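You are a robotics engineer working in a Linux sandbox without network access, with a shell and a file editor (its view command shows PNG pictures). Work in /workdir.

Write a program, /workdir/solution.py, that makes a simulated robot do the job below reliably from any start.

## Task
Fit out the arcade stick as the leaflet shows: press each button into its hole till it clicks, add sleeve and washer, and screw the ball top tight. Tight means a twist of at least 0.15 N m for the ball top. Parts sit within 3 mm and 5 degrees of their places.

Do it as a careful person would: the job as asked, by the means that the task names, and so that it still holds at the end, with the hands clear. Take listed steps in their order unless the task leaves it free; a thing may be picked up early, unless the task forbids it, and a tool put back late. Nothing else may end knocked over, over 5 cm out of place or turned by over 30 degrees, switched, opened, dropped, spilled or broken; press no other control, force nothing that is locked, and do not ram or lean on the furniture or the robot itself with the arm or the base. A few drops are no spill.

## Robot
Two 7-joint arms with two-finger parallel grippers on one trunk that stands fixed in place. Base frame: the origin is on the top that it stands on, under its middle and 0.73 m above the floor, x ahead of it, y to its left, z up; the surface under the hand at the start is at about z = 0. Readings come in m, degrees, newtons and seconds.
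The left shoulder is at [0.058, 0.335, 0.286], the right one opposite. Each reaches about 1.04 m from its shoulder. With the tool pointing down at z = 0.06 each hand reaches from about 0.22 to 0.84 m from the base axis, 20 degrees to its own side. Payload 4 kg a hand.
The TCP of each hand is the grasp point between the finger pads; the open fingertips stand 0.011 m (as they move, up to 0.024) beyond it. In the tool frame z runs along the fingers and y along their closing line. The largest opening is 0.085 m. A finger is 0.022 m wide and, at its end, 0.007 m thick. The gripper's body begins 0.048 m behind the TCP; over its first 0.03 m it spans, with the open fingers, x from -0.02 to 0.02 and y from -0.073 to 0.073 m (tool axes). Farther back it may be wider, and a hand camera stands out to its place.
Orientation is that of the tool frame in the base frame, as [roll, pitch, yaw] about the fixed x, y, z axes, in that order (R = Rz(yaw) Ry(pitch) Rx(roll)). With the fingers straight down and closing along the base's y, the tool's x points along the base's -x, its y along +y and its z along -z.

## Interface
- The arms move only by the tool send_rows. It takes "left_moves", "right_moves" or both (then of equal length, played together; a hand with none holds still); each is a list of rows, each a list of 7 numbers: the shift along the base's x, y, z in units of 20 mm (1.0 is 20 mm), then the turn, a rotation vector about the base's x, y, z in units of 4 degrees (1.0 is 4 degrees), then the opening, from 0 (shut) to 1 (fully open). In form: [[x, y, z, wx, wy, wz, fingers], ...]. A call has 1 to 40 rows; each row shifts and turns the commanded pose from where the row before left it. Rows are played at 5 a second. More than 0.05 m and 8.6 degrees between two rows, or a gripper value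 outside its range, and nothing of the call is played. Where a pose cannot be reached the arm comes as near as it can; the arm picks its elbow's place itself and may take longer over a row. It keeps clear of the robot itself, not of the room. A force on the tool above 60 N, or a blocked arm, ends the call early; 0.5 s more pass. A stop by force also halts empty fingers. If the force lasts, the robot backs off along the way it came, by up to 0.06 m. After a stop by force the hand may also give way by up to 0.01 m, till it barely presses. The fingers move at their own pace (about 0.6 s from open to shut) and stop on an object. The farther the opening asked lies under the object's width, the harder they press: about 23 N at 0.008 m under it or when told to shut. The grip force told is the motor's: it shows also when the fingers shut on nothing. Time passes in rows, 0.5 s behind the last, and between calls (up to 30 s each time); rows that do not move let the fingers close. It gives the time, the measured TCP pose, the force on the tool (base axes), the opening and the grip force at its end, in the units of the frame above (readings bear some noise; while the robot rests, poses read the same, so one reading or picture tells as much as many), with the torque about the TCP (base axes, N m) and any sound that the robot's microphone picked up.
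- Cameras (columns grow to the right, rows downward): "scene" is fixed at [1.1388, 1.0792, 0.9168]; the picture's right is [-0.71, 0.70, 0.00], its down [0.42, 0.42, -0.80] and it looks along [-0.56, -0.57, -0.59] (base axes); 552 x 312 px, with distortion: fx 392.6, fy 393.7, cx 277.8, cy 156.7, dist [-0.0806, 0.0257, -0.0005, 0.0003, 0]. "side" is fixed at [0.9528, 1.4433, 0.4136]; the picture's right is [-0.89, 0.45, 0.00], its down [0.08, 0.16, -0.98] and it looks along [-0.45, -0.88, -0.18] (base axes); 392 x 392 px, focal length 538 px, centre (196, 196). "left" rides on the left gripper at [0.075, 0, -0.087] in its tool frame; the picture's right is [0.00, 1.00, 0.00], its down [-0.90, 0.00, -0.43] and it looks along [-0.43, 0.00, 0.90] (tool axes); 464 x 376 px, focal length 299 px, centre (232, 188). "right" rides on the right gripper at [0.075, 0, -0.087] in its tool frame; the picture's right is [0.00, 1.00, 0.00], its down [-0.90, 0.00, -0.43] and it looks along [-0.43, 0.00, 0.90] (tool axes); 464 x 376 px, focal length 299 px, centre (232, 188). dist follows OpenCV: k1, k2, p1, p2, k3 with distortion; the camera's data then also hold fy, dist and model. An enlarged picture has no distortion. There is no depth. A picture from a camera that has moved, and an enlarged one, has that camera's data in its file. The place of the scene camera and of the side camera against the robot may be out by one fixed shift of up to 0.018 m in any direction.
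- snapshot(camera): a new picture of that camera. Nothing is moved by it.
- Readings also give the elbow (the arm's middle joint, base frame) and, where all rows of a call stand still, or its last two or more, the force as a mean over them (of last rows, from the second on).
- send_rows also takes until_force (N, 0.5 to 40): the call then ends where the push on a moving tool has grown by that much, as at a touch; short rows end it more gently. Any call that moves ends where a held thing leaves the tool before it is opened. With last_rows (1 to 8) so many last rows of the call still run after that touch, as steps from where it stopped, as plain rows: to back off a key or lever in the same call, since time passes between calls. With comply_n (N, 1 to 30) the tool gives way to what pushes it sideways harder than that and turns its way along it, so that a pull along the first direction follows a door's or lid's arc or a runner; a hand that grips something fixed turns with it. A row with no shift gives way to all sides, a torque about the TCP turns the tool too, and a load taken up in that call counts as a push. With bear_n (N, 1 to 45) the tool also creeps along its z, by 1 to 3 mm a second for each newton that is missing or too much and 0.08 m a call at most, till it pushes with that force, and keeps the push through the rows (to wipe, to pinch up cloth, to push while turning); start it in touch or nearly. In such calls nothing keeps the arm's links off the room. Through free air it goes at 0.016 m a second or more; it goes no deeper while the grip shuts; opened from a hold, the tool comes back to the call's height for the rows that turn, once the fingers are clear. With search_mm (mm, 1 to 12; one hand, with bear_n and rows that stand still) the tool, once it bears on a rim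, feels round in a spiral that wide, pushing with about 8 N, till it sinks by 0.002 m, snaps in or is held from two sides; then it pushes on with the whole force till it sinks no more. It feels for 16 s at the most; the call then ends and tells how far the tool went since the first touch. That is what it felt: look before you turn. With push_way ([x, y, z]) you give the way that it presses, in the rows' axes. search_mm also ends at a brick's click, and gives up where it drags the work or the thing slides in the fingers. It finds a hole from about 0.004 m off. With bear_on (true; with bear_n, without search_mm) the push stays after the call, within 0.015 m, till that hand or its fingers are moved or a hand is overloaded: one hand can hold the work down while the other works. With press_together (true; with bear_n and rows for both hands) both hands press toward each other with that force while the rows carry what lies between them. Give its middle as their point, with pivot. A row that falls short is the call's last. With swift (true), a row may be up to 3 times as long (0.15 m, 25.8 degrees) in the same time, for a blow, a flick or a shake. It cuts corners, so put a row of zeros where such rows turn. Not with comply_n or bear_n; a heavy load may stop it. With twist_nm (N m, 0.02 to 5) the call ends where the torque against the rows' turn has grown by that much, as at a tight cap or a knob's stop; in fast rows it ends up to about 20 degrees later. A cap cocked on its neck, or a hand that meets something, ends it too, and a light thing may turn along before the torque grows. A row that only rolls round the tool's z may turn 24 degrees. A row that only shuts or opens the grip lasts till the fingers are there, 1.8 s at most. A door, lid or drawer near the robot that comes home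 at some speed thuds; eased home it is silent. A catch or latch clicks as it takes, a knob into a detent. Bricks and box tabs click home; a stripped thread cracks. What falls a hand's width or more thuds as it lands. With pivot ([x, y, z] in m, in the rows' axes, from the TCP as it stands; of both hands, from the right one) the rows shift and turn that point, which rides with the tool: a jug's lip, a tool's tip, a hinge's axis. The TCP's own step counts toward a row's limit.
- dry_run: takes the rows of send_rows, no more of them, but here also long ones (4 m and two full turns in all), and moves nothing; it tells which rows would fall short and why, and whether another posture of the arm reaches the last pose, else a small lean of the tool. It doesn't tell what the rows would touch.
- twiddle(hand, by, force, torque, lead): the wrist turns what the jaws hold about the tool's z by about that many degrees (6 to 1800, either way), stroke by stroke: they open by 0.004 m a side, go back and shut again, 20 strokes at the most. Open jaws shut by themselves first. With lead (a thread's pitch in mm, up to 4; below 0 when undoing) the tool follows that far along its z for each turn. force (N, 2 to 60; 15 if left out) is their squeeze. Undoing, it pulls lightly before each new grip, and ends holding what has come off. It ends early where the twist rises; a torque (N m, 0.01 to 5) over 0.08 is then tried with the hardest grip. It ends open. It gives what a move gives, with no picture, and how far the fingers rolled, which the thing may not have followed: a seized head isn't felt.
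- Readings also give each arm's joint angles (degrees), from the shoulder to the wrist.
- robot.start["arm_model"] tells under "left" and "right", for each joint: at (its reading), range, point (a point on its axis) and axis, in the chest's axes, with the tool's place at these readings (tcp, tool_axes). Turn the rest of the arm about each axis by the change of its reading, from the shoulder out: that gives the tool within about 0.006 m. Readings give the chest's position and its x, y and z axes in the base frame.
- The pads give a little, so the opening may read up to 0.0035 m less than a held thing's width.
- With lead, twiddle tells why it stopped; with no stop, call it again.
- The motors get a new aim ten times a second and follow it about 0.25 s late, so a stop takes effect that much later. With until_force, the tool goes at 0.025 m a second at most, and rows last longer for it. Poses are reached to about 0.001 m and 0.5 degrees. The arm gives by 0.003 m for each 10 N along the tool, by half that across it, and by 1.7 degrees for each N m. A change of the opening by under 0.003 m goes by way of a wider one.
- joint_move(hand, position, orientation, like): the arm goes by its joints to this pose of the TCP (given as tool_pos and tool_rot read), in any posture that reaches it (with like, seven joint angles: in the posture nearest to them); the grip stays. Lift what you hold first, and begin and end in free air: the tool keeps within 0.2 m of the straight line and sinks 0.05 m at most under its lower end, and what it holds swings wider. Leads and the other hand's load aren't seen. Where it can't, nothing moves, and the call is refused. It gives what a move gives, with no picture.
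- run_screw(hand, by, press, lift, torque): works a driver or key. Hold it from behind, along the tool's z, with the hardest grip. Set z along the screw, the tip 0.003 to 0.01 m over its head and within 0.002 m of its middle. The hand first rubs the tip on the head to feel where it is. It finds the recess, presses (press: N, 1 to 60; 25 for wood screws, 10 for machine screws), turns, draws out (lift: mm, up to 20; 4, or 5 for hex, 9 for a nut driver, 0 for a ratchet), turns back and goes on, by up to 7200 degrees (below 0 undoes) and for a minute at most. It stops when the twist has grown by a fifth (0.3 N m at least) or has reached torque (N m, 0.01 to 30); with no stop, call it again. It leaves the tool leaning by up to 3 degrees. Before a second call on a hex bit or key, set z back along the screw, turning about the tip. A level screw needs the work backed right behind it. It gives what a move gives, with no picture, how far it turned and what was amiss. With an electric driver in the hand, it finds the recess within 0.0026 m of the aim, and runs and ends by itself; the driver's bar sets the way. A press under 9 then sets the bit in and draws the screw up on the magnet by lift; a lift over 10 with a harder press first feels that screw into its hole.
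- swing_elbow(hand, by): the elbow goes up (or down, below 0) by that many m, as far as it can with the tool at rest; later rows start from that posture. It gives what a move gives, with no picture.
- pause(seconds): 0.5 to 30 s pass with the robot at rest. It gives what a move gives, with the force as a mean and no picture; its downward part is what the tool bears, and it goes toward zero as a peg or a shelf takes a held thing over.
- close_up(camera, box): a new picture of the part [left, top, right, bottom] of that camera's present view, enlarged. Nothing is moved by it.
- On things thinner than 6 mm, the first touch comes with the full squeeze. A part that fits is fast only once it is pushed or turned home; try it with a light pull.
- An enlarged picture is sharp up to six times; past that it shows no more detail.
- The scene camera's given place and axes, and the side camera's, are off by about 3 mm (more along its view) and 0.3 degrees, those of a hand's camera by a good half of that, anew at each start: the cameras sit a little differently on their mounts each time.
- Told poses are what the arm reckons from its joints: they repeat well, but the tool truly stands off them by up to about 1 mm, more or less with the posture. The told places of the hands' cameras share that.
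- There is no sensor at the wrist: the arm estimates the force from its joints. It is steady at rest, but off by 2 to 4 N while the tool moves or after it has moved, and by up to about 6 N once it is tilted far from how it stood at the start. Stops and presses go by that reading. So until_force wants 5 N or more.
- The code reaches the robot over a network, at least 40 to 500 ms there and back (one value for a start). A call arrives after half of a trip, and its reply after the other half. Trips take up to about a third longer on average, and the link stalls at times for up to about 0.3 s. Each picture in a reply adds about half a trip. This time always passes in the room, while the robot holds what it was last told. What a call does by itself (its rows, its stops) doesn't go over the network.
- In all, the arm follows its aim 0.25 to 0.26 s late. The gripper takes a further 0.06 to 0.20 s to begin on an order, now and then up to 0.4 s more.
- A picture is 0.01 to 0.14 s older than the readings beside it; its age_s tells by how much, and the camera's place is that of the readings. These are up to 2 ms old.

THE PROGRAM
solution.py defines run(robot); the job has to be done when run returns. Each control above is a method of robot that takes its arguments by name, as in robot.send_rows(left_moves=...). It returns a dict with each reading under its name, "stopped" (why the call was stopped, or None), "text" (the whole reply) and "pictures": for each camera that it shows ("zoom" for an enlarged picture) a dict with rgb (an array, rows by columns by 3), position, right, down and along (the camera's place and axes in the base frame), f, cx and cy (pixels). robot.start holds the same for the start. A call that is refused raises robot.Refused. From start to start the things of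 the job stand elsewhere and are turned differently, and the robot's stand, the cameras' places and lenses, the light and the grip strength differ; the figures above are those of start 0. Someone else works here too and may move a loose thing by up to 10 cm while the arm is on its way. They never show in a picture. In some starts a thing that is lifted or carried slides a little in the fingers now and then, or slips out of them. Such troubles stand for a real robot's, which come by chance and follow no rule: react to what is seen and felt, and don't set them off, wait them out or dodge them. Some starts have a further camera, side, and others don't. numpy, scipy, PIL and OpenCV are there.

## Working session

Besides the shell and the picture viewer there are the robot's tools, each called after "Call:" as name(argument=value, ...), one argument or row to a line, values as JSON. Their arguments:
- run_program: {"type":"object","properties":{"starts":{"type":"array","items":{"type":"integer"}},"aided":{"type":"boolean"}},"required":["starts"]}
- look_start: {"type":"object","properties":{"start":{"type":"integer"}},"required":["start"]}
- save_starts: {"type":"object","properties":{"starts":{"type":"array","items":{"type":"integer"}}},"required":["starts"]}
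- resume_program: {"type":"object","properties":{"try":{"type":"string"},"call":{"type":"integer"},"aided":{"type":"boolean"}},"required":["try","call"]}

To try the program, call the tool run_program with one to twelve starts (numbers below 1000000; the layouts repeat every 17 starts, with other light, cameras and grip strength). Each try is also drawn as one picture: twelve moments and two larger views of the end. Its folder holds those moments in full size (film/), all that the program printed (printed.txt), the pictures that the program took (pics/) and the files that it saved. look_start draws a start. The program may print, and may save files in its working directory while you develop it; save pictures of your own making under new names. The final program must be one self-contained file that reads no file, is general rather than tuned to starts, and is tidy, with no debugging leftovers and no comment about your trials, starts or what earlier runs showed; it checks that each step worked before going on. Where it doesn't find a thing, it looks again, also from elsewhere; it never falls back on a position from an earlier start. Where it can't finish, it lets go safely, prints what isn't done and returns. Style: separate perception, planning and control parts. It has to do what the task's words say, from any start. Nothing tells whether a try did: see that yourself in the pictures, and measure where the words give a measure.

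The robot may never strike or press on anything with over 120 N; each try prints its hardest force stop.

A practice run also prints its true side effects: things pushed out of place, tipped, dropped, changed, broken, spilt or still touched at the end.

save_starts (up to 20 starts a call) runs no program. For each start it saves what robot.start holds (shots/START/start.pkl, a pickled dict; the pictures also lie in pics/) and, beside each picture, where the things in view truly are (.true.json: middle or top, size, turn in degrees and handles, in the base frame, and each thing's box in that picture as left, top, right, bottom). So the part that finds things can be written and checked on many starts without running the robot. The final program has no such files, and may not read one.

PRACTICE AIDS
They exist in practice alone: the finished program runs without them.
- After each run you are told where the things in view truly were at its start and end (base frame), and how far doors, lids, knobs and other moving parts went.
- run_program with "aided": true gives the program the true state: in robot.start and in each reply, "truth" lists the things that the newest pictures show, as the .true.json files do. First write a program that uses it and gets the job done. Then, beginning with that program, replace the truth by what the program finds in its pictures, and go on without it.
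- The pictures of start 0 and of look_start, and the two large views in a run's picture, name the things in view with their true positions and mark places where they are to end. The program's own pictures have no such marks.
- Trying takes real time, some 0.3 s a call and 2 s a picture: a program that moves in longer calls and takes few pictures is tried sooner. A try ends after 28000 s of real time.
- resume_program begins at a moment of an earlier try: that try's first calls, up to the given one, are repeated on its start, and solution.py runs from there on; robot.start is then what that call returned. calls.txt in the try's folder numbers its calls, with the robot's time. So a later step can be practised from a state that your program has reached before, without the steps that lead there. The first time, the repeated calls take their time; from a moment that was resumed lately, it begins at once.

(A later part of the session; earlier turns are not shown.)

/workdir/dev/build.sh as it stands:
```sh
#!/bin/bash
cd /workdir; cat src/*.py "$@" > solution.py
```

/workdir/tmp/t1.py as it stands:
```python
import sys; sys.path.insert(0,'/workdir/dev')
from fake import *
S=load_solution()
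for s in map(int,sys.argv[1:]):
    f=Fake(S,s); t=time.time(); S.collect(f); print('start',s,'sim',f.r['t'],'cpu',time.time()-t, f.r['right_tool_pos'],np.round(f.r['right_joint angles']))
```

Call:
run_program(
  starts=[17,18,20,22,27,28,31,33],
  aided=true,
)

```text
start 17: the program crashed; ended at 5 s after 2 calls; force stops 0; side effects: none; picture: runs/008_start17/film.png
truly, at the start (base frame, m): arcade stick case middle [0.559, 0.412, 0.05], turned -121.0 degrees; shaft sleeve middle [0.202, 0.105, 0.022], turned -111.0 degrees; dust washer middle [0.422, 0.146, 0.016], turned -135.0 degrees; small start button middle [0.168, 0.223, 0.022], turned -9.0 degrees; red push button middle [0.101, 0.04, 0.016], turned -163.0 degrees; yellow push button middle [0.38, 0.052, 0.022], turned 136.0 degrees; green push button middle [0.135, 0.236, 0.016], turned -148.0 degrees; blue push button middle [0.28, 0.249, 0.022], turned 165.0 degrees; white push button middle [0.346, 0.228, 0.022], turned -118.0 degrees; blue push button middle [0.289, 0.349, 0.022], turned 134.0 degrees; red push button middle [0.324, -0.04, 0.022], turned -144.0 degrees; yellow push button middle [0.269, 0.132, 0.022], turned -102.0 degrees; ball top middle [0.226, 0.035, 0.023], turned 78.0 degrees; orange t-shirt middle [0.155, -0.108, 0.032], its own corners (two of the hem, then the upper outer ends) [[0.102, -0.167, 0.001], [0.147, -0.11, 0.001], [0.259, -0.143, 0.001], [0.062, -0.092, 0.001]], the middle of its top edge [0.23, -0.065, 0.005], 20% lying open; project mat middle [0.449, 0.286, 0.008], turned -135.0 degrees
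truly, at the end (base frame, m): arcade stick case middle [0.559, 0.412, 0.05], turned -121.0 degrees; shaft sleeve middle [0.202, 0.105, 0.022], turned -111.0 degrees; dust washer middle [0.422, 0.146, 0.016], turned -135.0 degrees; small start button middle [0.168, 0.223, 0.022], turned -9.0 degrees; red push button middle [0.101, 0.04, 0.016], turned -163.0 degrees; yellow push button middle [0.38, 0.052, 0.022], turned 136.0 degrees; green push button middle [0.135, 0.236, 0.016], turned -148.0 degrees; blue push button middle [0.28, 0.249, 0.022], turned 165.0 degrees; white push button middle [0.346, 0.228, 0.022], turned -118.0 degrees; blue push button middle [0.289, 0.349, 0.022], turned 134.0 degrees; red push button middle [0.324, -0.04, 0.022], turned -144.0 degrees; yellow push button middle [0.269, 0.132, 0.022], turned -102.0 degrees; ball top middle [0.226, 0.035, 0.023], turned 78.0 degrees; orange t-shirt middle [0.155, -0.108, 0.032], its own corners (two of the hem, then the upper outer ends) [[0.102, -0.167, 0.001], [0.147, -0.11, 0.001], [0.259, -0.143, 0.001], [0.062, -0.092, 0.001]], the middle of its top edge [0.23, -0.065, 0.005], 20% lying open; project mat middle [0.449, 0.286, 0.008], turned -135.0 degrees; arcade stick leaflet middle [0.656, 0.1, 0.133], turned -136.0 degrees
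Traceback (most recent call last):
  File "solution.py", line 852, in run
    try: collect(spy)
         ~~~~~~~^^^^^
  File "solution.py", line 874, in collect
    if not goto(L,[r.hover for r in rs]): continue
           ~~~~^^^^^^^^^^^^^^^^^^^^^^^^^
  File "solution.py", line 865, in goto
    if r is not None and all(a.joint_move(x) for x in r): print('  dq',np.degrees(a.q-q).round(0),'e',((a.pose.p-a.aim.p)*1000).round(1)); return True
                                                          ~~~~~^^^^^^^^^^^^^^^^^^^^^^^^^^^^^^^^^^^^^^^^^^^^^^^^^^^^^^^^^^^^^^^^^^^^^^^^^^
  File "solution.py", line 856, in <lambda>
    import builtins; print=lambda *a,**k: builtins.print(*a,**k) if 'file' in k or 'NO WAY' in a else None
                                                                                   ^^^^^^^^^^^^^
ValueError: The truth value of an array with more than one element is ambiguous. Use a.any() or a.all()

start 18: the program crashed; ended at 3 s after 1 calls; force stops 0; side effects: none; picture: runs/008_start18/film.png
truly, at the start (base frame, m): arcade stick case middle [0.31, 0.466, 0.05], turned 55.0 degrees; shaft sleeve middle [0.544, 0.074, 0.006], turned -90.0 degrees; dust washer middle [0.445, 0.252, 0.016], turned -90.0 degrees; small start button middle [0.278, 0.139, 0.022], turned 110.0 degrees; red push button middle [0.193, 0.202, 0.019], turned 66.0 degrees; yellow push button middle [0.52, 0.031, 0.022], turned -93.0 degrees; green push button middle [0.465, 0.056, 0.022], turned -112.0 degrees; blue push button middle [0.055, 0.153, 0.016], turned 141.0 degrees; white push button middle [0.398, 0.188, 0.022], turned -112.0 degrees; blue push button middle [0.361, 0.254, 0.022], turned -134.0 degrees; red push button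 middle [0.345, 0.197, 0.022], turned 8.0 degrees; yellow push button middle [0.231, 0.15, 0.022], turned -179.0 degrees; ball top middle [0.499, 0.178, 0.023], turned -131.0 degrees; orange t-shirt middle [0.436, -0.117, 0.032], its own corners (two of the hem, then the upper outer ends) [[0.44, -0.196, 0.001], [0.432, -0.124, 0.001], [0.534, -0.068, 0.001], [0.359, -0.172, 0.001]], the middle of its top edge [0.458, -0.033, 0.005], 20% lying open; project mat middle [0.365, 0.37, 0.008], turned -90.0 degrees; arcade stick leaflet middle [0.642, 0.381, 0.133], turned -90.0 degrees
truly, at the end (base frame, m): arcade stick case middle [0.31, 0.466, 0.05], turned 55.0 degrees; shaft sleeve middle [0.544, 0.074, 0.006], turned -90.0 degrees; dust washer middle [0.445, 0.252, 0.016], turned -90.0 degrees; small start button middle [0.278, 0.139, 0.022], turned 110.0 degrees; red push button middle [0.193, 0.202, 0.019], turned 66.0 degrees; yellow push button middle [0.52, 0.031, 0.022], turned -93.0 degrees; green push button middle [0.465, 0.056, 0.022], turned -112.0 degrees; blue push button middle [0.055, 0.153, 0.016], turned 141.0 degrees; white push button middle [0.398, 0.188, 0.022], turned -112.0 degrees; blue push button middle [0.361, 0.254, 0.022], turned -134.0 degrees; red push button middle [0.345, 0.197, 0.022], turned 8.0 degrees; yellow push button middle [0.231, 0.15, 0.022], turned -179.0 degrees; ball top middle [0.499, 0.178, 0.023], turned -131.0 degrees; project mat middle [0.365, 0.37, 0.008], turned -90.0 degrees; orange t-shirt middle [0.436, -0.117, 0.032], its own corners (two of the hem, then the upper outer ends) [[0.44, -0.196, 0.001], [0.432, -0.124, 0.001], [0.534, -0.068, 0.001], [0.359, -0.172, 0.001]], the middle of its top edge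 [0.458, -0.033, 0.005], 20% lying open; arcade stick leaflet middle [0.642, 0.381, 0.133], turned -90.0 degrees
Traceback (most recent call last):
  File "solution.py", line 852, in run
    try: collect(spy)
         ~~~~~~~^^^^^
  File "solution.py", line 869, in collect
    goto(R,plan_parking(obs(R),R.q,work,L.chain.shoulder))
    ~~~~^^^^^^^^^^^^^^^^^^^^^^^^^^^^^^^^^^^^^^^^^^^^^^^^^^
  File "solution.py", line 865, in goto
    if r is not None and all(a.joint_move(x) for x in r): print('  dq',np.degrees(a.q-q).round(0),'e',((a.pose.p-a.aim.p)*1000).round(1)); return True
                                                          ~~~~~^^^^^^^^^^^^^^^^^^^^^^^^^^^^^^^^^^^^^^^^^^^^^^^^^^^^^^^^^^^^^^^^^^^^^^^^^^
  File "solution.py", line 856, in <lambda>
    import builtins; print=lambda *a,**k: builtins.print(*a,**k) if 'file' in k or 'NO WAY' in a else None
                                                                                   ^^^^^^^^^^^^^
ValueError: The truth value of an array with more than one element is ambiguous. Use a.any() or a.all()

start 20: the program crashed; ended at 6 s after 2 calls; force stops 0; side effects: none; picture: runs/008_start20/film.png
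truly, at the start (base frame, m): arcade stick case middle [0.513, 0.343, 0.05], turned -135.0 degrees; shaft sleeve middle [0.193, 0.023, 0.016], turned -26.0 degrees; dust washer middle [0.422, 0.146, 0.016], turned -135.0 degrees; small start button middle [0.367, 0.22, 0.022], turned -62.0 degrees; red push button middle [0.252, 0.358, 0.016], turned 35.0 degrees; yellow push button middle [0.296, 0.105, 0.022], turned 91.0 degrees; green push button middle [0.228, 0.284, 0.022], turned 109.0 degrees; blue push button middle [0.256, 0.164, 0.022], turned 120.0 degrees; white push button middle [0.34, 0.37, 0.022], turned 58.0 degrees; blue push button middle [0.351, 0.025, 0.022], turned 104.0 degrees; red push button middle [0.186, 0.367, 0.016], turned 105.0 degrees; yellow push button middle [0.414, 0.057, 0.022], turned 129.0 degrees; ball top middle [0.55, 0.191, 0.023], turned 68.0 degrees; orange t-shirt middle [0.155, -0.108, 0.032], its own corners (two of the hem, then the upper outer ends) [[0.102, -0.167, 0.001], [0.147, -0.11, 0.001], [0.259, -0.143, 0.001], [0.062, -0.092, 0.001]], the middle of its top edge [0.23, -0.065, 0.005], 20% lying open; project mat middle [0.449, 0.286, 0.008], turned -135.0 degrees
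truly, at the end (base frame, m): arcade stick case middle [0.513, 0.343, 0.05], turned -135.0 degrees; shaft sleeve middle [0.193, 0.023, 0.016], turned -26.0 degrees; dust washer middle [0.422, 0.146, 0.016], turned -135.0 degrees; small start button middle [0.367, 0.22, 0.022], turned -62.0 degrees; red push button middle [0.252, 0.358, 0.016], turned 35.0 degrees; yellow push button middle [0.296, 0.105, 0.022], turned 91.0 degrees; green push button middle [0.228, 0.284, 0.022], turned 109.0 degrees; blue push button middle [0.256, 0.164, 0.022], turned 120.0 degrees; white push button middle [0.34, 0.37, 0.022], turned 58.0 degrees; blue push button middle [0.351, 0.025, 0.022], turned 104.0 degrees; red push button middle [0.186, 0.367, 0.016], turned 105.0 degrees; yellow push button middle [0.414, 0.057, 0.022], turned 129.0 degrees; ball top middle [0.55, 0.191, 0.023], turned 68.0 degrees; orange t-shirt middle [0.155, -0.108, 0.032], its own corners (two of the hem, then the upper outer ends) [[0.102, -0.167, 0.001], [0.147, -0.11, 0.001], [0.259, -0.143, 0.001], [0.062, -0.092, 0.001]], the middle of its top edge [0.23, -0.065, 0.005], 20% lying open; project mat middle [0.449, 0.286, 0.008], turned -135.0 degrees; arcade stick leaflet middle [0.651, 0.093, 0.133], turned -136.0 degrees
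Traceback (most recent call last):
  File "solution.py", line 852, in run
    try: collect(spy)
         ~~~~~~~^^^^^
  File "solution.py", line 874, in collect
    if not goto(L,[r.hover for r in rs]): continue
           ~~~~^^^^^^^^^^^^^^^^^^^^^^^^^
  File "solution.py", line 865, in goto
    if r is not None and all(a.joint_move(x) for x in r): print('  dq',np.degrees(a.q-q).round(0),'e',((a.pose.p-a.aim.p)*1000).round(1)); return True
                                                          ~~~~~^^^^^^^^^^^^^^^^^^^^^^^^^^^^^^^^^^^^^^^^^^^^^^^^^^^^^^^^^^^^^^^^^^^^^^^^^^
  File "solution.py", line 856, in <lambda>
    import builtins; print=lambda *a,**k: builtins.print(*a,**k) if 'file' in k or 'NO WAY' in a else None
                                                                                   ^^^^^^^^^^^^^
ValueError: The truth value of an array with more than one element is ambiguous. Use a.any() or a.all()

start 22: the program crashed; ended at 5 s after 2 calls; force stops 0; side effects: none; picture: runs/008_start22/film.png
truly, at the start (base frame, m): arcade stick case middle [0.54, 0.379, 0.05], turned 1.0 degrees; shaft sleeve middle [0.395, -0.023, 0.022], turned 127.0 degrees; dust washer middle [0.457, 0.111, 0.016], turned -135.0 degrees; small start button middle [0.44, 0.038, 0.022], turned 130.0 degrees; red push button middle [0.253, 0.156, 0.022], turned 32.0 degrees; yellow push button middle [0.324, 0.136, 0.022], turned 104.0 degrees; green push button middle [0.362, 0.212, 0.022], turned -39.0 degrees; blue push button middle [0.285, 0.081, 0.022], turned -79.0 degrees; white push button middle [0.204, 0.245, 0.016], turned 44.0 degrees; blue push button middle [0.144, 0.191, 0.016], turned 39.0 degrees; red push button middle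 [0.276, 0.252, 0.022], turned 134.0 degrees; yellow push button middle [0.338, -0.096, 0.022], turned 135.0 degrees; ball top middle [0.24, 0.016, 0.023], turned -130.0 degrees; orange t-shirt middle [0.19, -0.143, 0.032], its own corners (two of the hem, then the upper outer ends) [[0.137, -0.202, 0.001], [0.182, -0.145, 0.001], [0.294, -0.178, 0.001], [0.097, -0.128, 0.001]], the middle of its top edge [0.265, -0.1, 0.005], 20% lying open; project mat middle [0.484, 0.251, 0.008], turned -135.0 degrees
truly, at the end (base frame, m): arcade stick case middle [0.54, 0.379, 0.05], turned 1.0 degrees; shaft sleeve middle [0.395, -0.023, 0.022], turned 127.0 degrees; dust washer middle [0.457, 0.111, 0.016], turned -135.0 degrees; small start button middle [0.44, 0.038, 0.022], turned 130.0 degrees; red push button middle [0.253, 0.156, 0.022], turned 32.0 degrees; yellow push button middle [0.324, 0.136, 0.022], turned 104.0 degrees; green push button middle [0.362, 0.212, 0.022], turned -39.0 degrees; blue push button middle [0.285, 0.081, 0.022], turned -79.0 degrees; white push button middle [0.204, 0.245, 0.016], turned 44.0 degrees; blue push button middle [0.144, 0.191, 0.016], turned 39.0 degrees; red push button middle [0.276, 0.252, 0.022], turned 134.0 degrees; yellow push button middle [0.338, -0.096, 0.022], turned 135.0 degrees; ball top middle [0.24, 0.016, 0.023], turned -130.0 degrees; orange t-shirt middle [0.19, -0.143, 0.032], its own corners (two of the hem, then the upper outer ends) [[0.137, -0.202, 0.001], [0.182, -0.145, 0.001], [0.294, -0.178, 0.001], [0.097, -0.128, 0.001]], the middle of its top edge [0.265, -0.1, 0.005], 20% lying open; project mat middle [0.484, 0.251, 0.008], turned -135.0 degrees; arcade stick leaflet middle [0.656, 0.037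, 0.133], turned -135.0 degrees
Traceback (most recent call last):
  File "solution.py", line 852, in run
    try: collect(spy)
         ~~~~~~~^^^^^
  File "solution.py", line 874, in collect
    if not goto(L,[r.hover for r in rs]): continue
           ~~~~^^^^^^^^^^^^^^^^^^^^^^^^^
  File "solution.py", line 865, in goto
    if r is not None and all(a.joint_move(x) for x in r): print('  dq',np.degrees(a.q-q).round(0),'e',((a.pose.p-a.aim.p)*1000).round(1)); return True
                                                          ~~~~~^^^^^^^^^^^^^^^^^^^^^^^^^^^^^^^^^^^^^^^^^^^^^^^^^^^^^^^^^^^^^^^^^^^^^^^^^^
  File "solution.py", line 856, in <lambda>
    import builtins; print=lambda *a,**k: builtins.print(*a,**k) if 'file' in k or 'NO WAY' in a else None
                                                                                   ^^^^^^^^^^^^^
ValueError: The truth value of an array with more than one element is ambiguous. Use a.any() or a.all()

start 27: the program crashed; ended at 3 s after 1 calls; force stops 0; side effects: none; picture: runs/008_start27/film.png
truly, at the start (base frame, m): arcade stick case middle [0.302, 0.568, 0.05], turned 9.0 degrees; shaft sleeve middle [0.192, 0.427, 0.022], turned -15.0 degrees; dust washer middle [0.395, 0.302, 0.016], turned -90.0 degrees; small start button middle [-0.001, 0.252, 0.016], turned 11.0 degrees; red push button middle [0.194, 0.167, 0.022], turned 80.0 degrees; yellow push button middle [0.174, 0.092, 0.022], turned 172.0 degrees; green push button middle [0.34, 0.289, 0.022], turned -108.0 degrees; blue push button middle [0.383, 0.405, 0.022], turned 152.0 degrees; white push button middle [0.276, 0.316, 0.022], turned 35.0 degrees; blue push button middle [0.337, 0.178, 0.022], turned -38.0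 degrees; red push button middle [0.515, 0.148, 0.016], turned 74.0 degrees; yellow push button middle [0.177, 0.24, 0.022], turned -174.0 degrees; ball top middle [0.25, 0.235, 0.023], turned -68.0 degrees; arcade stick leaflet middle [0.587, 0.42, 0.133], turned -90.0 degrees; orange t-shirt middle [0.386, -0.067, 0.032], its own corners (two of the hem, then the upper outer ends) [[0.39, -0.146, 0.001], [0.382, -0.074, 0.001], [0.484, -0.018, 0.001], [0.309, -0.122, 0.001]], the middle of its top edge [0.408, 0.017, 0.005], 20% lying open; project mat middle [0.315, 0.42, 0.008], turned -90.0 degrees
truly, at the end (base frame, m): arcade stick case middle [0.302, 0.568, 0.05], turned 9.0 degrees; shaft sleeve middle [0.192, 0.427, 0.022], turned -15.0 degrees; dust washer middle [0.395, 0.302, 0.016], turned -90.0 degrees; small start button middle [-0.001, 0.252, 0.016], turned 11.0 degrees; red push button middle [0.194, 0.167, 0.022], turned 80.0 degrees; yellow push button middle [0.174, 0.092, 0.022], turned 172.0 degrees; green push button middle [0.34, 0.289, 0.022], turned -108.0 degrees; blue push button middle [0.383, 0.405, 0.022], turned 152.0 degrees; white push button middle [0.276, 0.316, 0.022], turned 35.0 degrees; blue push button middle [0.337, 0.178, 0.022], turned -38.0 degrees; red push button middle [0.515, 0.148, 0.016], turned 74.0 degrees; yellow push button middle [0.177, 0.24, 0.022], turned -174.0 degrees; ball top middle [0.25, 0.235, 0.023], turned -68.0 degrees; arcade stick leaflet middle [0.587, 0.42, 0.133], turned -90.0 degrees; project mat middle [0.315, 0.42, 0.008], turned -90.0 degrees; orange t-shirt middle [0.386, -0.067, 0.032], its own corners (two of the hem, then the upper outer ends) [[0.39, -0.146, 0.001], [0.382, -0.074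, 0.001], [0.484, -0.018, 0.001], [0.309, -0.122, 0.001]], the middle of its top edge [0.408, 0.017, 0.005], 20% lying open
Traceback (most recent call last):
  File "solution.py", line 852, in run
    try: collect(spy)
         ~~~~~~~^^^^^
  File "solution.py", line 869, in collect
    goto(R,plan_parking(obs(R),R.q,work,L.chain.shoulder))
    ~~~~^^^^^^^^^^^^^^^^^^^^^^^^^^^^^^^^^^^^^^^^^^^^^^^^^^
  File "solution.py", line 865, in goto
    if r is not None and all(a.joint_move(x) for x in r): print('  dq',np.degrees(a.q-q).round(0),'e',((a.pose.p-a.aim.p)*1000).round(1)); return True
                                                          ~~~~~^^^^^^^^^^^^^^^^^^^^^^^^^^^^^^^^^^^^^^^^^^^^^^^^^^^^^^^^^^^^^^^^^^^^^^^^^^
  File "solution.py", line 856, in <lambda>
    import builtins; print=lambda *a,**k: builtins.print(*a,**k) if 'file' in k or 'NO WAY' in a else None
                                                                                   ^^^^^^^^^^^^^
ValueError: The truth value of an array with more than one element is ambiguous. Use a.any() or a.all()

start 28: the program crashed; ended at 3 s after 1 calls; force stops 0; side effects: none; picture: runs/008_start28/film.png
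truly, at the start (base frame, m): arcade stick case middle [0.32, 0.23, 0.05], turned -7.0 degrees; shaft sleeve middle [0.414, -0.17, 0.022], turned -45.0 degrees; dust washer middle [0.445, -0.048, 0.016], turned -90.0 degrees; small start button middle [0.468, -0.272, 0.022], turned 47.0 degrees; red push button middle [0.148, -0.199, 0.016], turned 88.0 degrees; yellow push button middle [0.522, -0.285, 0.022], turned -127.0 degrees; green push button middle [0.387, -0.26, 0.022], turned 24.0 degrees; blue push button middle [0.223, -0.055, 0.022], turned 169.0 degrees; white push button middle [0.333, -0.041, 0.022], turned 117.0 degrees; blue push button middle [0.21, -0.217, 0.022], turned 8.0 degrees; red push button middle [0.216, -0.112, 0.022], turned 30.0 degrees; yellow push button middle [0.313, -0.172, 0.022], turned 84.0 degrees; ball top middle [0.518, -0.178, 0.023], turned 113.0 degrees; orange t-shirt middle [0.436, -0.417, 0.032], its own corners (two of the hem, then the upper outer ends) [[0.44, -0.496, 0.001], [0.432, -0.424, 0.001], [0.534, -0.368, 0.001], [0.359, -0.472, 0.001]], the middle of its top edge [0.458, -0.333, 0.005], 20% lying open; project mat middle [0.365, 0.07, 0.008], turned -90.0 degrees; arcade stick leaflet middle [0.637, 0.07, 0.133], turned -90.0 degrees
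truly, at the end (base frame, m): arcade stick case middle [0.32, 0.23, 0.05], turned -7.0 degrees; shaft sleeve middle [0.414, -0.17, 0.022], turned -45.0 degrees; dust washer middle [0.445, -0.048, 0.016], turned -90.0 degrees; small start button middle [0.468, -0.272, 0.022], turned 47.0 degrees; red push button middle [0.148, -0.199, 0.016], turned 88.0 degrees; yellow push button middle [0.522, -0.285, 0.022], turned -127.0 degrees; green push button middle [0.387, -0.26, 0.022], turned 24.0 degrees; blue push button middle [0.223, -0.055, 0.022], turned 169.0 degrees; white push button middle [0.333, -0.041, 0.022], turned 117.0 degrees; blue push button middle [0.21, -0.217, 0.022], turned 8.0 degrees; red push button middle [0.216, -0.112, 0.022], turned 30.0 degrees; yellow push button middle [0.313, -0.172, 0.022], turned 84.0 degrees; ball top middle [0.518, -0.178, 0.023], turned 113.0 degrees; orange t-shirt middle [0.436, -0.417, 0.032], its own corners (two of the hem, then the upper outer ends) [[0.44, -0.496, 0.001], [0.432, -0.424, 0.001], [0.534, -0.368, 0.001], [0.359, -0.472, 0.001]], the middle of its top edge [0.458, -0.333, 0.005], 20% lying open; project mat middle [0.365, 0.07, 0.008], turned -90.0 degrees; arcade stick leaflet middle [0.637, 0.07, 0.133], turned -90.0 degrees
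Traceback (most recent call last):
  File "solution.py", line 852, in run
    try: collect(spy)
         ~~~~~~~^^^^^
  File "solution.py", line 869, in collect
    goto(R,plan_parking(obs(R),R.q,work,L.chain.shoulder))
    ~~~~^^^^^^^^^^^^^^^^^^^^^^^^^^^^^^^^^^^^^^^^^^^^^^^^^^
  File "solution.py", line 865, in goto
    if r is not None and all(a.joint_move(x) for x in r): print('  dq',np.degrees(a.q-q).round(0),'e',((a.pose.p-a.aim.p)*1000).round(1)); return True
                                                          ~~~~~^^^^^^^^^^^^^^^^^^^^^^^^^^^^^^^^^^^^^^^^^^^^^^^^^^^^^^^^^^^^^^^^^^^^^^^^^^
  File "solution.py", line 856, in <lambda>
    import builtins; print=lambda *a,**k: builtins.print(*a,**k) if 'file' in k or 'NO WAY' in a else None
                                                                                   ^^^^^^^^^^^^^
ValueError: The truth value of an array with more than one element is ambiguous. Use a.any() or a.all()

start 31: the program crashed; ended at 4 s after 2 calls; force stops 0; side effects: none; picture: runs/008_start31/film.png
truly, at the start (base frame, m): arcade stick case middle [0.518, 0.378, 0.05], turned 176.0 degrees; shaft sleeve middle [0.195, 0.146, 0.022], turned 79.0 degrees; dust washer middle [0.422, 0.076, 0.016], turned -135.0 degrees; small start button middle [0.089, 0.007, 0.013], turned -30.0 degrees; red push button middle [0.1, 0.224, 0.016], turned -82.0 degrees; yellow push button middle [0.191, 0.262, 0.016], turned 153.0 degrees; green push button middle [0.377, -0.049, 0.022], turned 94.0 degrees; blue push button middle [0.178, 0.098, 0.022], turned 167.0 degrees; white push button middle [0.26, -0.014, 0.022], turned -128.0 degrees; blue push button middle [0.24, 0.201, 0.022], turned 59.0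 degrees; red push button middle [0.385, 0.127, 0.022], turned 16.0 degrees; yellow push button middle [0.247, 0.089, 0.022], turned 30.0 degrees; ball top middle [0.322, 0.266, 0.023], turned -83.0 degrees; orange t-shirt middle [0.155, -0.179, 0.032], its own corners (two of the hem, then the upper outer ends) [[0.102, -0.238, 0.001], [0.147, -0.181, 0.001], [0.259, -0.213, 0.001], [0.062, -0.163, 0.001]], the middle of its top edge [0.23, -0.135, 0.005], 20% lying open
truly, at the end (base frame, m): arcade stick case middle [0.518, 0.378, 0.05], turned 176.0 degrees; shaft sleeve middle [0.195, 0.146, 0.022], turned 79.0 degrees; dust washer middle [0.422, 0.076, 0.016], turned -135.0 degrees; small start button middle [0.089, 0.007, 0.013], turned -30.0 degrees; red push button middle [0.1, 0.224, 0.016], turned -82.0 degrees; yellow push button middle [0.191, 0.262, 0.016], turned 153.0 degrees; green push button middle [0.377, -0.049, 0.022], turned 94.0 degrees; blue push button middle [0.178, 0.098, 0.022], turned 167.0 degrees; white push button middle [0.26, -0.014, 0.022], turned -128.0 degrees; blue push button middle [0.24, 0.201, 0.022], turned 59.0 degrees; red push button middle [0.385, 0.127, 0.022], turned 16.0 degrees; yellow push button middle [0.247, 0.089, 0.022], turned 30.0 degrees; ball top middle [0.322, 0.266, 0.023], turned -83.0 degrees; orange t-shirt middle [0.155, -0.179, 0.032], its own corners (two of the hem, then the upper outer ends) [[0.102, -0.238, 0.001], [0.147, -0.181, 0.001], [0.259, -0.213, 0.001], [0.062, -0.163, 0.001]], the middle of its top edge [0.23, -0.135, 0.005], 20% lying open; project mat middle [0.449, 0.216, 0.008], turned -135.0 degrees; arcade stick leaflet middle [0.667, 0.038, 0.133], turned -135.0 degrees
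Traceback (most recent call last):
  File "solution.py", line 852, in run
    try: collect(spy)
         ~~~~~~~^^^^^
  File "solution.py", line 874, in collect
    if not goto(L,[r.hover for r in rs]): continue
           ~~~~^^^^^^^^^^^^^^^^^^^^^^^^^
  File "solution.py", line 865, in goto
    if r is not None and all(a.joint_move(x) for x in r): print('  dq',np.degrees(a.q-q).round(0),'e',((a.pose.p-a.aim.p)*1000).round(1)); return True
                                                          ~~~~~^^^^^^^^^^^^^^^^^^^^^^^^^^^^^^^^^^^^^^^^^^^^^^^^^^^^^^^^^^^^^^^^^^^^^^^^^^
  File "solution.py", line 856, in <lambda>
    import builtins; print=lambda *a,**k: builtins.print(*a,**k) if 'file' in k or 'NO WAY' in a else None
                                                                                   ^^^^^^^^^^^^^
ValueError: The truth value of an array with more than one element is ambiguous. Use a.any() or a.all()

start 33: the program crashed; ended at 5 s after 2 calls; force stops 0; side effects: none; picture: runs/008_start33/film.png
truly, at the start (base frame, m): arcade stick case middle [0.613, 0.401, 0.05], turned 21.0 degrees; shaft sleeve middle [0.421, 0.005, 0.022], turned -64.0 degrees; dust washer middle [0.457, 0.111, 0.016], turned -135.0 degrees; small start button middle [0.34, 0.011, 0.022], turned -100.0 degrees; red push button middle [0.383, 0.279, 0.022], turned 100.0 degrees; yellow push button middle [0.23, 0.318, 0.016], turned -75.0 degrees; green push button middle [0.401, -0.049, 0.022], turned 53.0 degrees; blue push button middle [0.29, -0.104, 0.017], turned -40.0 degrees; white push button middle [0.142, 0.101, 0.022], turned -47.0 degrees; blue push button middle [0.424, 0.226, 0.022], turned 121.0 degrees; red push button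 middle [0.486, 0.059, 0.022], turned -46.0 degrees; yellow push button middle [0.356, 0.124, 0.022], turned 7.0 degrees; ball top middle [0.21, 0.2, 0.023], turned -89.0 degrees; orange t-shirt middle [0.19, -0.143, 0.032], its own corners (two of the hem, then the upper outer ends) [[0.137, -0.202, 0.001], [0.182, -0.145, 0.001], [0.294, -0.178, 0.001], [0.097, -0.128, 0.001]], the middle of its top edge [0.265, -0.1, 0.005], 20% lying open; project mat middle [0.484, 0.251, 0.008], turned -135.0 degrees
truly, at the end (base frame, m): arcade stick case middle [0.613, 0.401, 0.05], turned 21.0 degrees; shaft sleeve middle [0.421, 0.005, 0.022], turned -64.0 degrees; dust washer middle [0.457, 0.111, 0.016], turned -135.0 degrees; small start button middle [0.34, 0.011, 0.022], turned -100.0 degrees; red push button middle [0.383, 0.279, 0.022], turned 100.0 degrees; yellow push button middle [0.23, 0.318, 0.016], turned -75.0 degrees; green push button middle [0.401, -0.049, 0.022], turned 53.0 degrees; blue push button middle [0.29, -0.104, 0.017], turned -40.0 degrees; white push button middle [0.142, 0.101, 0.022], turned -47.0 degrees; blue push button middle [0.424, 0.226, 0.022], turned 121.0 degrees; red push button middle [0.486, 0.059, 0.022], turned -46.0 degrees; yellow push button middle [0.356, 0.124, 0.022], turned 7.0 degrees; ball top middle [0.21, 0.2, 0.023], turned -89.0 degrees; orange t-shirt middle [0.19, -0.143, 0.032], its own corners (two of the hem, then the upper outer ends) [[0.137, -0.202, 0.001], [0.182, -0.145, 0.001], [0.294, -0.178, 0.001], [0.097, -0.128, 0.001]], the middle of its top edge [0.265, -0.1, 0.005], 20% lying open; project mat middle [0.484, 0.251, 0.008], turned -135.0 degrees; arcade stick leaflet middle [0.675, 0.048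, 0.133], turned -136.0 degrees
Traceback (most recent call last):
  File "solution.py", line 852, in run
    try: collect(spy)
         ~~~~~~~^^^^^
  File "solution.py", line 874, in collect
    if not goto(L,[r.hover for r in rs]): continue
           ~~~~^^^^^^^^^^^^^^^^^^^^^^^^^
  File "solution.py", line 865, in goto
    if r is not None and all(a.joint_move(x) for x in r): print('  dq',np.degrees(a.q-q).round(0),'e',((a.pose.p-a.aim.p)*1000).round(1)); return True
                                                          ~~~~~^^^^^^^^^^^^^^^^^^^^^^^^^^^^^^^^^^^^^^^^^^^^^^^^^^^^^^^^^^^^^^^^^^^^^^^^^^
  File "solution.py", line 856, in <lambda>
    import builtins; print=lambda *a,**k: builtins.print(*a,**k) if 'file' in k or 'NO WAY' in a else None
                                                                                   ^^^^^^^^^^^^^
ValueError: The truth value of an array with more than one element is ambiguous. Use a.any() or a.all()
```

```bash
cd /workdir && sed -i "s/if 'file' in k or 'NO WAY' in a else None/if 'file' in k or str(a[0])=='NO WAY' else None/" dev/e5.py; dev/build.sh dev/hooks.py dev/e5.py && python3 tmp/t1.py 14 1 11 16; rm -rf runs/008_*
```

```text
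start 14 sim 31.258772340120736 cpu 2.150009870529175 [0.3641, -0.2575, 0.2444] [-104.  -35.  -80.  112.  -36.   78. -145.]
start 1 sim 30.114404173056958 cpu 2.3267226219177246 [0.32299868097113377, -0.2397102102514863, 0.3799999999881065] [ 19.  -5.   1.  98.   0.  87. 111.]
start 11 sim 27.54246917549863 cpu 2.0288631916046143 [0.33596865259941533, -0.5667373884701118, 0.3299999998926393] [ 87. -53.  64.  95.  48. 107. 123.]
start 16 sim 25.83492218179352 cpu 2.241168975830078 [0.3734, -0.3358, 0.2443] [ -35.  -14.  -25.  137.  -22.   29. -154.]
```

Call:
run_program(
  starts=[17,18,22,27,28,31],
  aided=true,
)

```text
start 17: the program ran to its end; ended at 34 s after 29 calls; force stops 0; side effects: none; picture: runs/009_start17/film.png
truly, at the start (base frame, m): arcade stick case middle [0.559, 0.412, 0.05], turned -121.0 degrees; shaft sleeve middle [0.202, 0.105, 0.022], turned -111.0 degrees; dust washer middle [0.422, 0.146, 0.016], turned -135.0 degrees; small start button middle [0.168, 0.223, 0.022], turned -9.0 degrees; red push button middle [0.101, 0.04, 0.016], turned -163.0 degrees; yellow push button middle [0.38, 0.052, 0.022], turned 136.0 degrees; green push button middle [0.135, 0.236, 0.016], turned -148.0 degrees; blue push button middle [0.28, 0.249, 0.022], turned 165.0 degrees; white push button middle [0.346, 0.228, 0.022], turned -118.0 degrees; blue push button middle [0.289, 0.349, 0.022], turned 134.0 degrees; red push button middle [0.324, -0.04, 0.022], turned -144.0 degrees; yellow push button middle [0.269, 0.132, 0.022], turned -102.0 degrees; ball top middle [0.226, 0.035, 0.023], turned 78.0 degrees; orange t-shirt middle [0.155, -0.108, 0.032], its own corners (two of the hem, then the upper outer ends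) [[0.102, -0.167, 0.001], [0.147, -0.11, 0.001], [0.259, -0.143, 0.001], [0.062, -0.092, 0.001]], the middle of its top edge [0.23, -0.065, 0.005], 20% lying open; project mat middle [0.449, 0.286, 0.008], turned -135.0 degrees
truly, at the end (base frame, m): arcade stick case middle [0.559, 0.412, 0.05], turned -121.0 degrees; shaft sleeve middle [0.202, 0.105, 0.022], turned -111.0 degrees; dust washer middle [0.422, 0.146, 0.016], turned -135.0 degrees; small start button middle [0.168, 0.223, 0.022], turned -9.0 degrees; red push button middle [0.101, 0.04, 0.016], turned -163.0 degrees; yellow push button middle [0.38, 0.052, 0.022], turned 136.0 degrees; green push button middle [0.135, 0.236, 0.016], turned -148.0 degrees; blue push button middle [0.28, 0.249, 0.022], turned 165.0 degrees; white push button middle [0.346, 0.228, 0.022], turned -118.0 degrees; blue push button middle [0.289, 0.349, 0.022], turned 134.0 degrees; red push button middle [0.324, -0.04, 0.022], turned -144.0 degrees; yellow push button middle [0.269, 0.132, 0.022], turned -102.0 degrees; ball top middle [0.226, 0.035, 0.023], turned 78.0 degrees; project mat middle [0.449, 0.286, 0.008], turned -135.0 degrees; arcade stick leaflet middle [0.656, 0.1, 0.133], turned -136.0 degrees; orange t-shirt middle [0.155, -0.108, 0.032], its own corners (two of the hem, then the upper outer ends) [[0.102, -0.167, 0.001], [0.147, -0.11, 0.001], [0.259, -0.143, 0.001], [0.062, -0.092, 0.001]], the middle of its top edge [0.23, -0.065, 0.005], 20% lying open

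start 18: the program ran to its end; ended at 27 s after 31 calls; force stops 0; side effects: none; picture: runs/009_start18/film.png
truly, at the start (base frame, m): arcade stick case middle [0.31, 0.466, 0.05], turned 55.0 degrees; shaft sleeve middle [0.544, 0.074, 0.006], turned -90.0 degrees; dust washer middle [0.445, 0.252, 0.016], turned -90.0 degrees; small start button middle [0.278, 0.139, 0.022], turned 110.0 degrees; red push button middle [0.193, 0.202, 0.019], turned 66.0 degrees; yellow push button middle [0.52, 0.031, 0.022], turned -93.0 degrees; green push button middle [0.465, 0.056, 0.022], turned -112.0 degrees; blue push button middle [0.055, 0.153, 0.016], turned 141.0 degrees; white push button middle [0.398, 0.188, 0.022], turned -112.0 degrees; blue push button middle [0.361, 0.254, 0.022], turned -134.0 degrees; red push button middle [0.345, 0.197, 0.022], turned 8.0 degrees; yellow push button middle [0.231, 0.15, 0.022], turned -179.0 degrees; ball top middle [0.499, 0.178, 0.023], turned -131.0 degrees; orange t-shirt middle [0.436, -0.117, 0.032], its own corners (two of the hem, then the upper outer ends) [[0.44, -0.196, 0.001], [0.432, -0.124, 0.001], [0.534, -0.068, 0.001], [0.359, -0.172, 0.001]], the middle of its top edge [0.458, -0.033, 0.005], 20% lying open; project mat middle [0.365, 0.37, 0.008], turned -90.0 degrees; arcade stick leaflet middle [0.642, 0.381, 0.133], turned -90.0 degrees
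truly, at the end (base frame, m): arcade stick case middle [0.31, 0.466, 0.05], turned 55.0 degrees; shaft sleeve middle [0.544, 0.074, 0.006], turned -90.0 degrees; dust washer middle [0.445, 0.252, 0.016], turned -90.0 degrees; small start button middle [0.278, 0.139, 0.022], turned 110.0 degrees; red push button middle [0.193, 0.202, 0.019], turned 66.0 degrees; yellow push button middle [0.52, 0.031, 0.022], turned -93.0 degrees; green push button middle [0.465, 0.056, 0.022], turned -112.0 degrees; blue push button middle [0.055, 0.153, 0.016], turned 141.0 degrees; white push button middle [0.398, 0.188, 0.022], turned -112.0 degrees; blue push button middle [0.361, 0.254, 0.022], turned -134.0 degrees; red push button middle [0.345, 0.197, 0.022], turned 8.0 degrees; yellow push button middle [0.231, 0.15, 0.022], turned -179.0 degrees; ball top middle [0.499, 0.178, 0.023], turned -131.0 degrees; project mat middle [0.365, 0.37, 0.008], turned -90.0 degrees; arcade stick leaflet middle [0.642, 0.381, 0.133], turned -90.0 degrees; orange t-shirt middle [0.436, -0.117, 0.032], its own corners (two of the hem, then the upper outer ends) [[0.44, -0.196, 0.001], [0.432, -0.124, 0.001], [0.534, -0.068, 0.001], [0.359, -0.172, 0.001]], the middle of its top edge [0.458, -0.033, 0.005], 20% lying open

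start 22: the program ran to its end; ended at 36 s after 29 calls; force stops 0; side effects: none; picture: runs/009_start22/film.png
truly, at the start (base frame, m): arcade stick case middle [0.54, 0.379, 0.05], turned 1.0 degrees; shaft sleeve middle [0.395, -0.023, 0.022], turned 127.0 degrees; dust washer middle [0.457, 0.111, 0.016], turned -135.0 degrees; small start button middle [0.44, 0.038, 0.022], turned 130.0 degrees; red push button middle [0.253, 0.156, 0.022], turned 32.0 degrees; yellow push button middle [0.324, 0.136, 0.022], turned 104.0 degrees; green push button middle [0.362, 0.212, 0.022], turned -39.0 degrees; blue push button middle [0.285, 0.081, 0.022], turned -79.0 degrees; white push button middle [0.204, 0.245, 0.016], turned 44.0 degrees; blue push button middle [0.144, 0.191, 0.016], turned 39.0 degrees; red push button middle [0.276, 0.252, 0.022], turned 134.0 degrees; yellow push button middle [0.338, -0.096, 0.022], turned 135.0 degrees; ball top middle [0.24, 0.016, 0.023], turned -130.0 degrees; orange t-shirt middle [0.19, -0.143, 0.032], its own corners (two of the hem, then the upper outer ends) [[0.137, -0.202, 0.001], [0.182, -0.145, 0.001], [0.294, -0.178, 0.001], [0.097, -0.128, 0.001]], the middle of its top edge [0.265, -0.1, 0.005], 20% lying open; project mat middle [0.484, 0.251, 0.008], turned -135.0 degrees
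truly, at the end (base frame, m): arcade stick case middle [0.54, 0.379, 0.05], turned 1.0 degrees; shaft sleeve middle [0.395, -0.023, 0.022], turned 127.0 degrees; dust washer middle [0.457, 0.111, 0.016], turned -135.0 degrees; small start button middle [0.44, 0.038, 0.022], turned 130.0 degrees; red push button middle [0.253, 0.156, 0.022], turned 32.0 degrees; yellow push button middle [0.324, 0.136, 0.022], turned 104.0 degrees; green push button middle [0.362, 0.212, 0.022], turned -39.0 degrees; blue push button middle [0.285, 0.081, 0.022], turned -79.0 degrees; white push button middle [0.204, 0.245, 0.016], turned 44.0 degrees; blue push button middle [0.144, 0.191, 0.016], turned 39.0 degrees; red push button middle [0.276, 0.252, 0.022], turned 134.0 degrees; yellow push button middle [0.338, -0.096, 0.022], turned 135.0 degrees; ball top middle [0.24, 0.016, 0.023], turned -130.0 degrees; orange t-shirt middle [0.19, -0.143, 0.032], its own corners (two of the hem, then the upper outer ends) [[0.137, -0.202, 0.001], [0.182, -0.145, 0.001], [0.294, -0.178, 0.001], [0.097, -0.128, 0.001]], the middle of its top edge [0.265, -0.1, 0.005], 20% lying open; project mat middle [0.484, 0.251, 0.008], turned -135.0 degrees; project mat middle [0.442, 0.166, -0.122], turned -135.0 degrees

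start 27: the program ran to its end; ended at 36 s after 31 calls; force stops 0; side effects: none; picture: runs/009_start27/film.png
truly, at the start (base frame, m): arcade stick case middle [0.302, 0.568, 0.05], turned 9.0 degrees; shaft sleeve middle [0.192, 0.427, 0.022], turned -15.0 degrees; dust washer middle [0.395, 0.302, 0.016], turned -90.0 degrees; small start button middle [-0.001, 0.252, 0.016], turned 11.0 degrees; red push button middle [0.194, 0.167, 0.022], turned 80.0 degrees; yellow push button middle [0.174, 0.092, 0.022], turned 172.0 degrees; green push button middle [0.34, 0.289, 0.022], turned -108.0 degrees; blue push button middle [0.383, 0.405, 0.022], turned 152.0 degrees; white push button middle [0.276, 0.316, 0.022], turned 35.0 degrees; blue push button middle [0.337, 0.178, 0.022], turned -38.0 degrees; red push button middle [0.515, 0.148, 0.016], turned 74.0 degrees; yellow push button middle [0.177, 0.24, 0.022], turned -174.0 degrees; ball top middle [0.25, 0.235, 0.023], turned -68.0 degrees; arcade stick leaflet middle [0.587, 0.42, 0.133], turned -90.0 degrees; orange t-shirt middle [0.386, -0.067, 0.032], its own corners (two of the hem, then the upper outer ends) [[0.39, -0.146, 0.001], [0.382, -0.074, 0.001], [0.484, -0.018, 0.001], [0.309, -0.122, 0.001]], the middle of its top edge [0.408, 0.017, 0.005], 20% lying open; project mat middle [0.315, 0.42, 0.008], turned -90.0 degrees
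truly, at the end (base frame, m): arcade stick case middle [0.302, 0.568, 0.05], turned 9.0 degrees; shaft sleeve middle [0.192, 0.427, 0.022], turned -15.0 degrees; dust washer middle [0.395, 0.302, 0.016], turned -90.0 degrees; small start button middle [-0.001, 0.252, 0.016], turned 11.0 degrees; red push button middle [0.194, 0.167, 0.022], turned 80.0 degrees; yellow push button middle [0.174, 0.092, 0.022], turned 172.0 degrees; green push button middle [0.34, 0.289, 0.022], turned -108.0 degrees; blue push button middle [0.383, 0.405, 0.022], turned 152.0 degrees; white push button middle [0.276, 0.316, 0.022], turned 35.0 degrees; blue push button middle [0.337, 0.178, 0.022], turned -38.0 degrees; red push button middle [0.515, 0.148, 0.016], turned 74.0 degrees; yellow push button middle [0.177, 0.24, 0.022], turned -174.0 degrees; ball top middle [0.25, 0.235, 0.023], turned -68.0 degrees; orange t-shirt middle [0.386, -0.067, 0.032], its own corners (two of the hem, then the upper outer ends) [[0.39, -0.146, 0.001], [0.382, -0.074, 0.001], [0.484, -0.018, 0.001], [0.309, -0.122, 0.001]], the middle of its top edge [0.408, 0.017, 0.005], 20% lying open; arcade stick leaflet middle [0.587, 0.42, 0.133], turned -90.0 degrees; project mat middle [0.315, 0.42, 0.008], turned -90.0 degrees

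start 28: the program ran to its end; ended at 30 s after 28 calls; force stops 0; side effects: none; picture: runs/009_start28/film.png
truly, at the start (base frame, m): arcade stick case middle [0.32, 0.23, 0.05], turned -7.0 degrees; shaft sleeve middle [0.414, -0.17, 0.022], turned -45.0 degrees; dust washer middle [0.445, -0.048, 0.016], turned -90.0 degrees; small start button middle [0.468, -0.272, 0.022], turned 47.0 degrees; red push button middle [0.148, -0.199, 0.016], turned 88.0 degrees; yellow push button middle [0.522, -0.285, 0.022], turned -127.0 degrees; green push button middle [0.387, -0.26, 0.022], turned 24.0 degrees; blue push button middle [0.223, -0.055, 0.022], turned 169.0 degrees; white push button middle [0.333, -0.041, 0.022], turned 117.0 degrees; blue push button middle [0.21, -0.217, 0.022], turned 8.0 degrees; red push button middle [0.216, -0.112, 0.022], turned 30.0 degrees; yellow push button middle [0.313, -0.172, 0.022], turned 84.0 degrees; ball top middle [0.518, -0.178, 0.023], turned 113.0 degrees; orange t-shirt middle [0.436, -0.417, 0.032], its own corners (two of the hem, then the upper outer ends) [[0.44, -0.496, 0.001], [0.432, -0.424, 0.001], [0.534, -0.368, 0.001], [0.359, -0.472, 0.001]], the middle of its top edge [0.458, -0.333, 0.005], 20% lying open; project mat middle [0.365, 0.07, 0.008], turned -90.0 degrees; arcade stick leaflet middle [0.637, 0.07, 0.133], turned -90.0 degrees
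truly, at the end (base frame, m): arcade stick case middle [0.32, 0.23, 0.05], turned -7.0 degrees; shaft sleeve middle [0.414, -0.17, 0.022], turned -45.0 degrees; dust washer middle [0.445, -0.048, 0.016], turned -90.0 degrees; small start button middle [0.468, -0.272, 0.022], turned 47.0 degrees; red push button middle [0.148, -0.199, 0.016], turned 88.0 degrees; yellow push button middle [0.522, -0.285, 0.022], turned -127.0 degrees; green push button middle [0.387, -0.26, 0.022], turned 24.0 degrees; blue push button middle [0.223, -0.055, 0.022], turned 169.0 degrees; white push button middle [0.333, -0.041, 0.022], turned 117.0 degrees; blue push button middle [0.21, -0.217, 0.022], turned 8.0 degrees; red push button middle [0.216, -0.112, 0.022], turned 30.0 degrees; yellow push button middle [0.313, -0.172, 0.022], turned 84.0 degrees; ball top middle [0.518, -0.178, 0.023], turned 113.0 degrees; project mat middle [0.365, 0.07, 0.008], turned -90.0 degrees; arcade stick leaflet middle [0.637, 0.07, 0.133], turned -90.0 degrees; orange t-shirt middle [0.436, -0.417, 0.032], its own corners (two of the hem, then the upper outer ends) [[0.44, -0.496, 0.001], [0.432, -0.424, 0.001], [0.534, -0.368, 0.001], [0.359, -0.472, 0.001]], the middle of its top edge [0.458, -0.333, 0.005], 20% lying open

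start 31: the program ran to its end; ended at 28 s after 29 calls; force stops 0; side effects: none; picture: runs/009_start31/film.png
truly, at the start (base frame, m): arcade stick case middle [0.518, 0.378, 0.05], turned 176.0 degrees; shaft sleeve middle [0.195, 0.146, 0.022], turned 79.0 degrees; dust washer middle [0.422, 0.076, 0.016], turned -135.0 degrees; small start button middle [0.089, 0.007, 0.013], turned -30.0 degrees; red push button middle [0.1, 0.224, 0.016], turned -82.0 degrees; yellow push button middle [0.191, 0.262, 0.016], turned 153.0 degrees; green push button middle [0.377, -0.049, 0.022], turned 94.0 degrees; blue push button middle [0.178, 0.098, 0.022], turned 167.0 degrees; white push button middle [0.26, -0.014, 0.022], turned -128.0 degrees; blue push button middle [0.24, 0.201, 0.022], turned 59.0 degrees; red push button middle [0.385, 0.127, 0.022], turned 16.0 degrees; yellow push button middle [0.247, 0.089, 0.022], turned 30.0 degrees; ball top middle [0.322, 0.266, 0.023], turned -83.0 degrees; orange t-shirt middle [0.155, -0.179, 0.032], its own corners (two of the hem, then the upper outer ends) [[0.102, -0.238, 0.001], [0.147, -0.181, 0.001], [0.259, -0.213, 0.001], [0.062, -0.163, 0.001]], the middle of its top edge [0.23, -0.135, 0.005], 20% lying open
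truly, at the end (base frame, m): arcade stick case middle [0.518, 0.378, 0.05], turned 176.0 degrees; shaft sleeve middle [0.195, 0.146, 0.022], turned 79.0 degrees; dust washer middle [0.422, 0.076, 0.016], turned -135.0 degrees; small start button middle [0.089, 0.007, 0.013], turned -30.0 degrees; red push button middle [0.1, 0.224, 0.016], turned -82.0 degrees; yellow push button middle [0.191, 0.262, 0.016], turned 153.0 degrees; green push button middle [0.377, -0.049, 0.022], turned 94.0 degrees; blue push button middle [0.178, 0.098, 0.022], turned 167.0 degrees; white push button middle [0.26, -0.014, 0.022], turned -128.0 degrees; blue push button middle [0.24, 0.201, 0.022], turned 59.0 degrees; red push button middle [0.385, 0.127, 0.022], turned 16.0 degrees; yellow push button middle [0.247, 0.089, 0.022], turned 30.0 degrees; ball top middle [0.322, 0.266, 0.023], turned -83.0 degrees; orange t-shirt middle [0.155, -0.179, 0.032], its own corners (two of the hem, then the upper outer ends) [[0.102, -0.238, 0.001], [0.147, -0.181, 0.001], [0.259, -0.213, 0.001], [0.062, -0.163, 0.001]], the middle of its top edge [0.23, -0.135, 0.005], 20% lying open; project mat middle [0.449, 0.216, 0.008], turned -135.0 degrees; arcade stick leaflet middle [0.667, 0.038, 0.133], turned -135.0 degrees
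```

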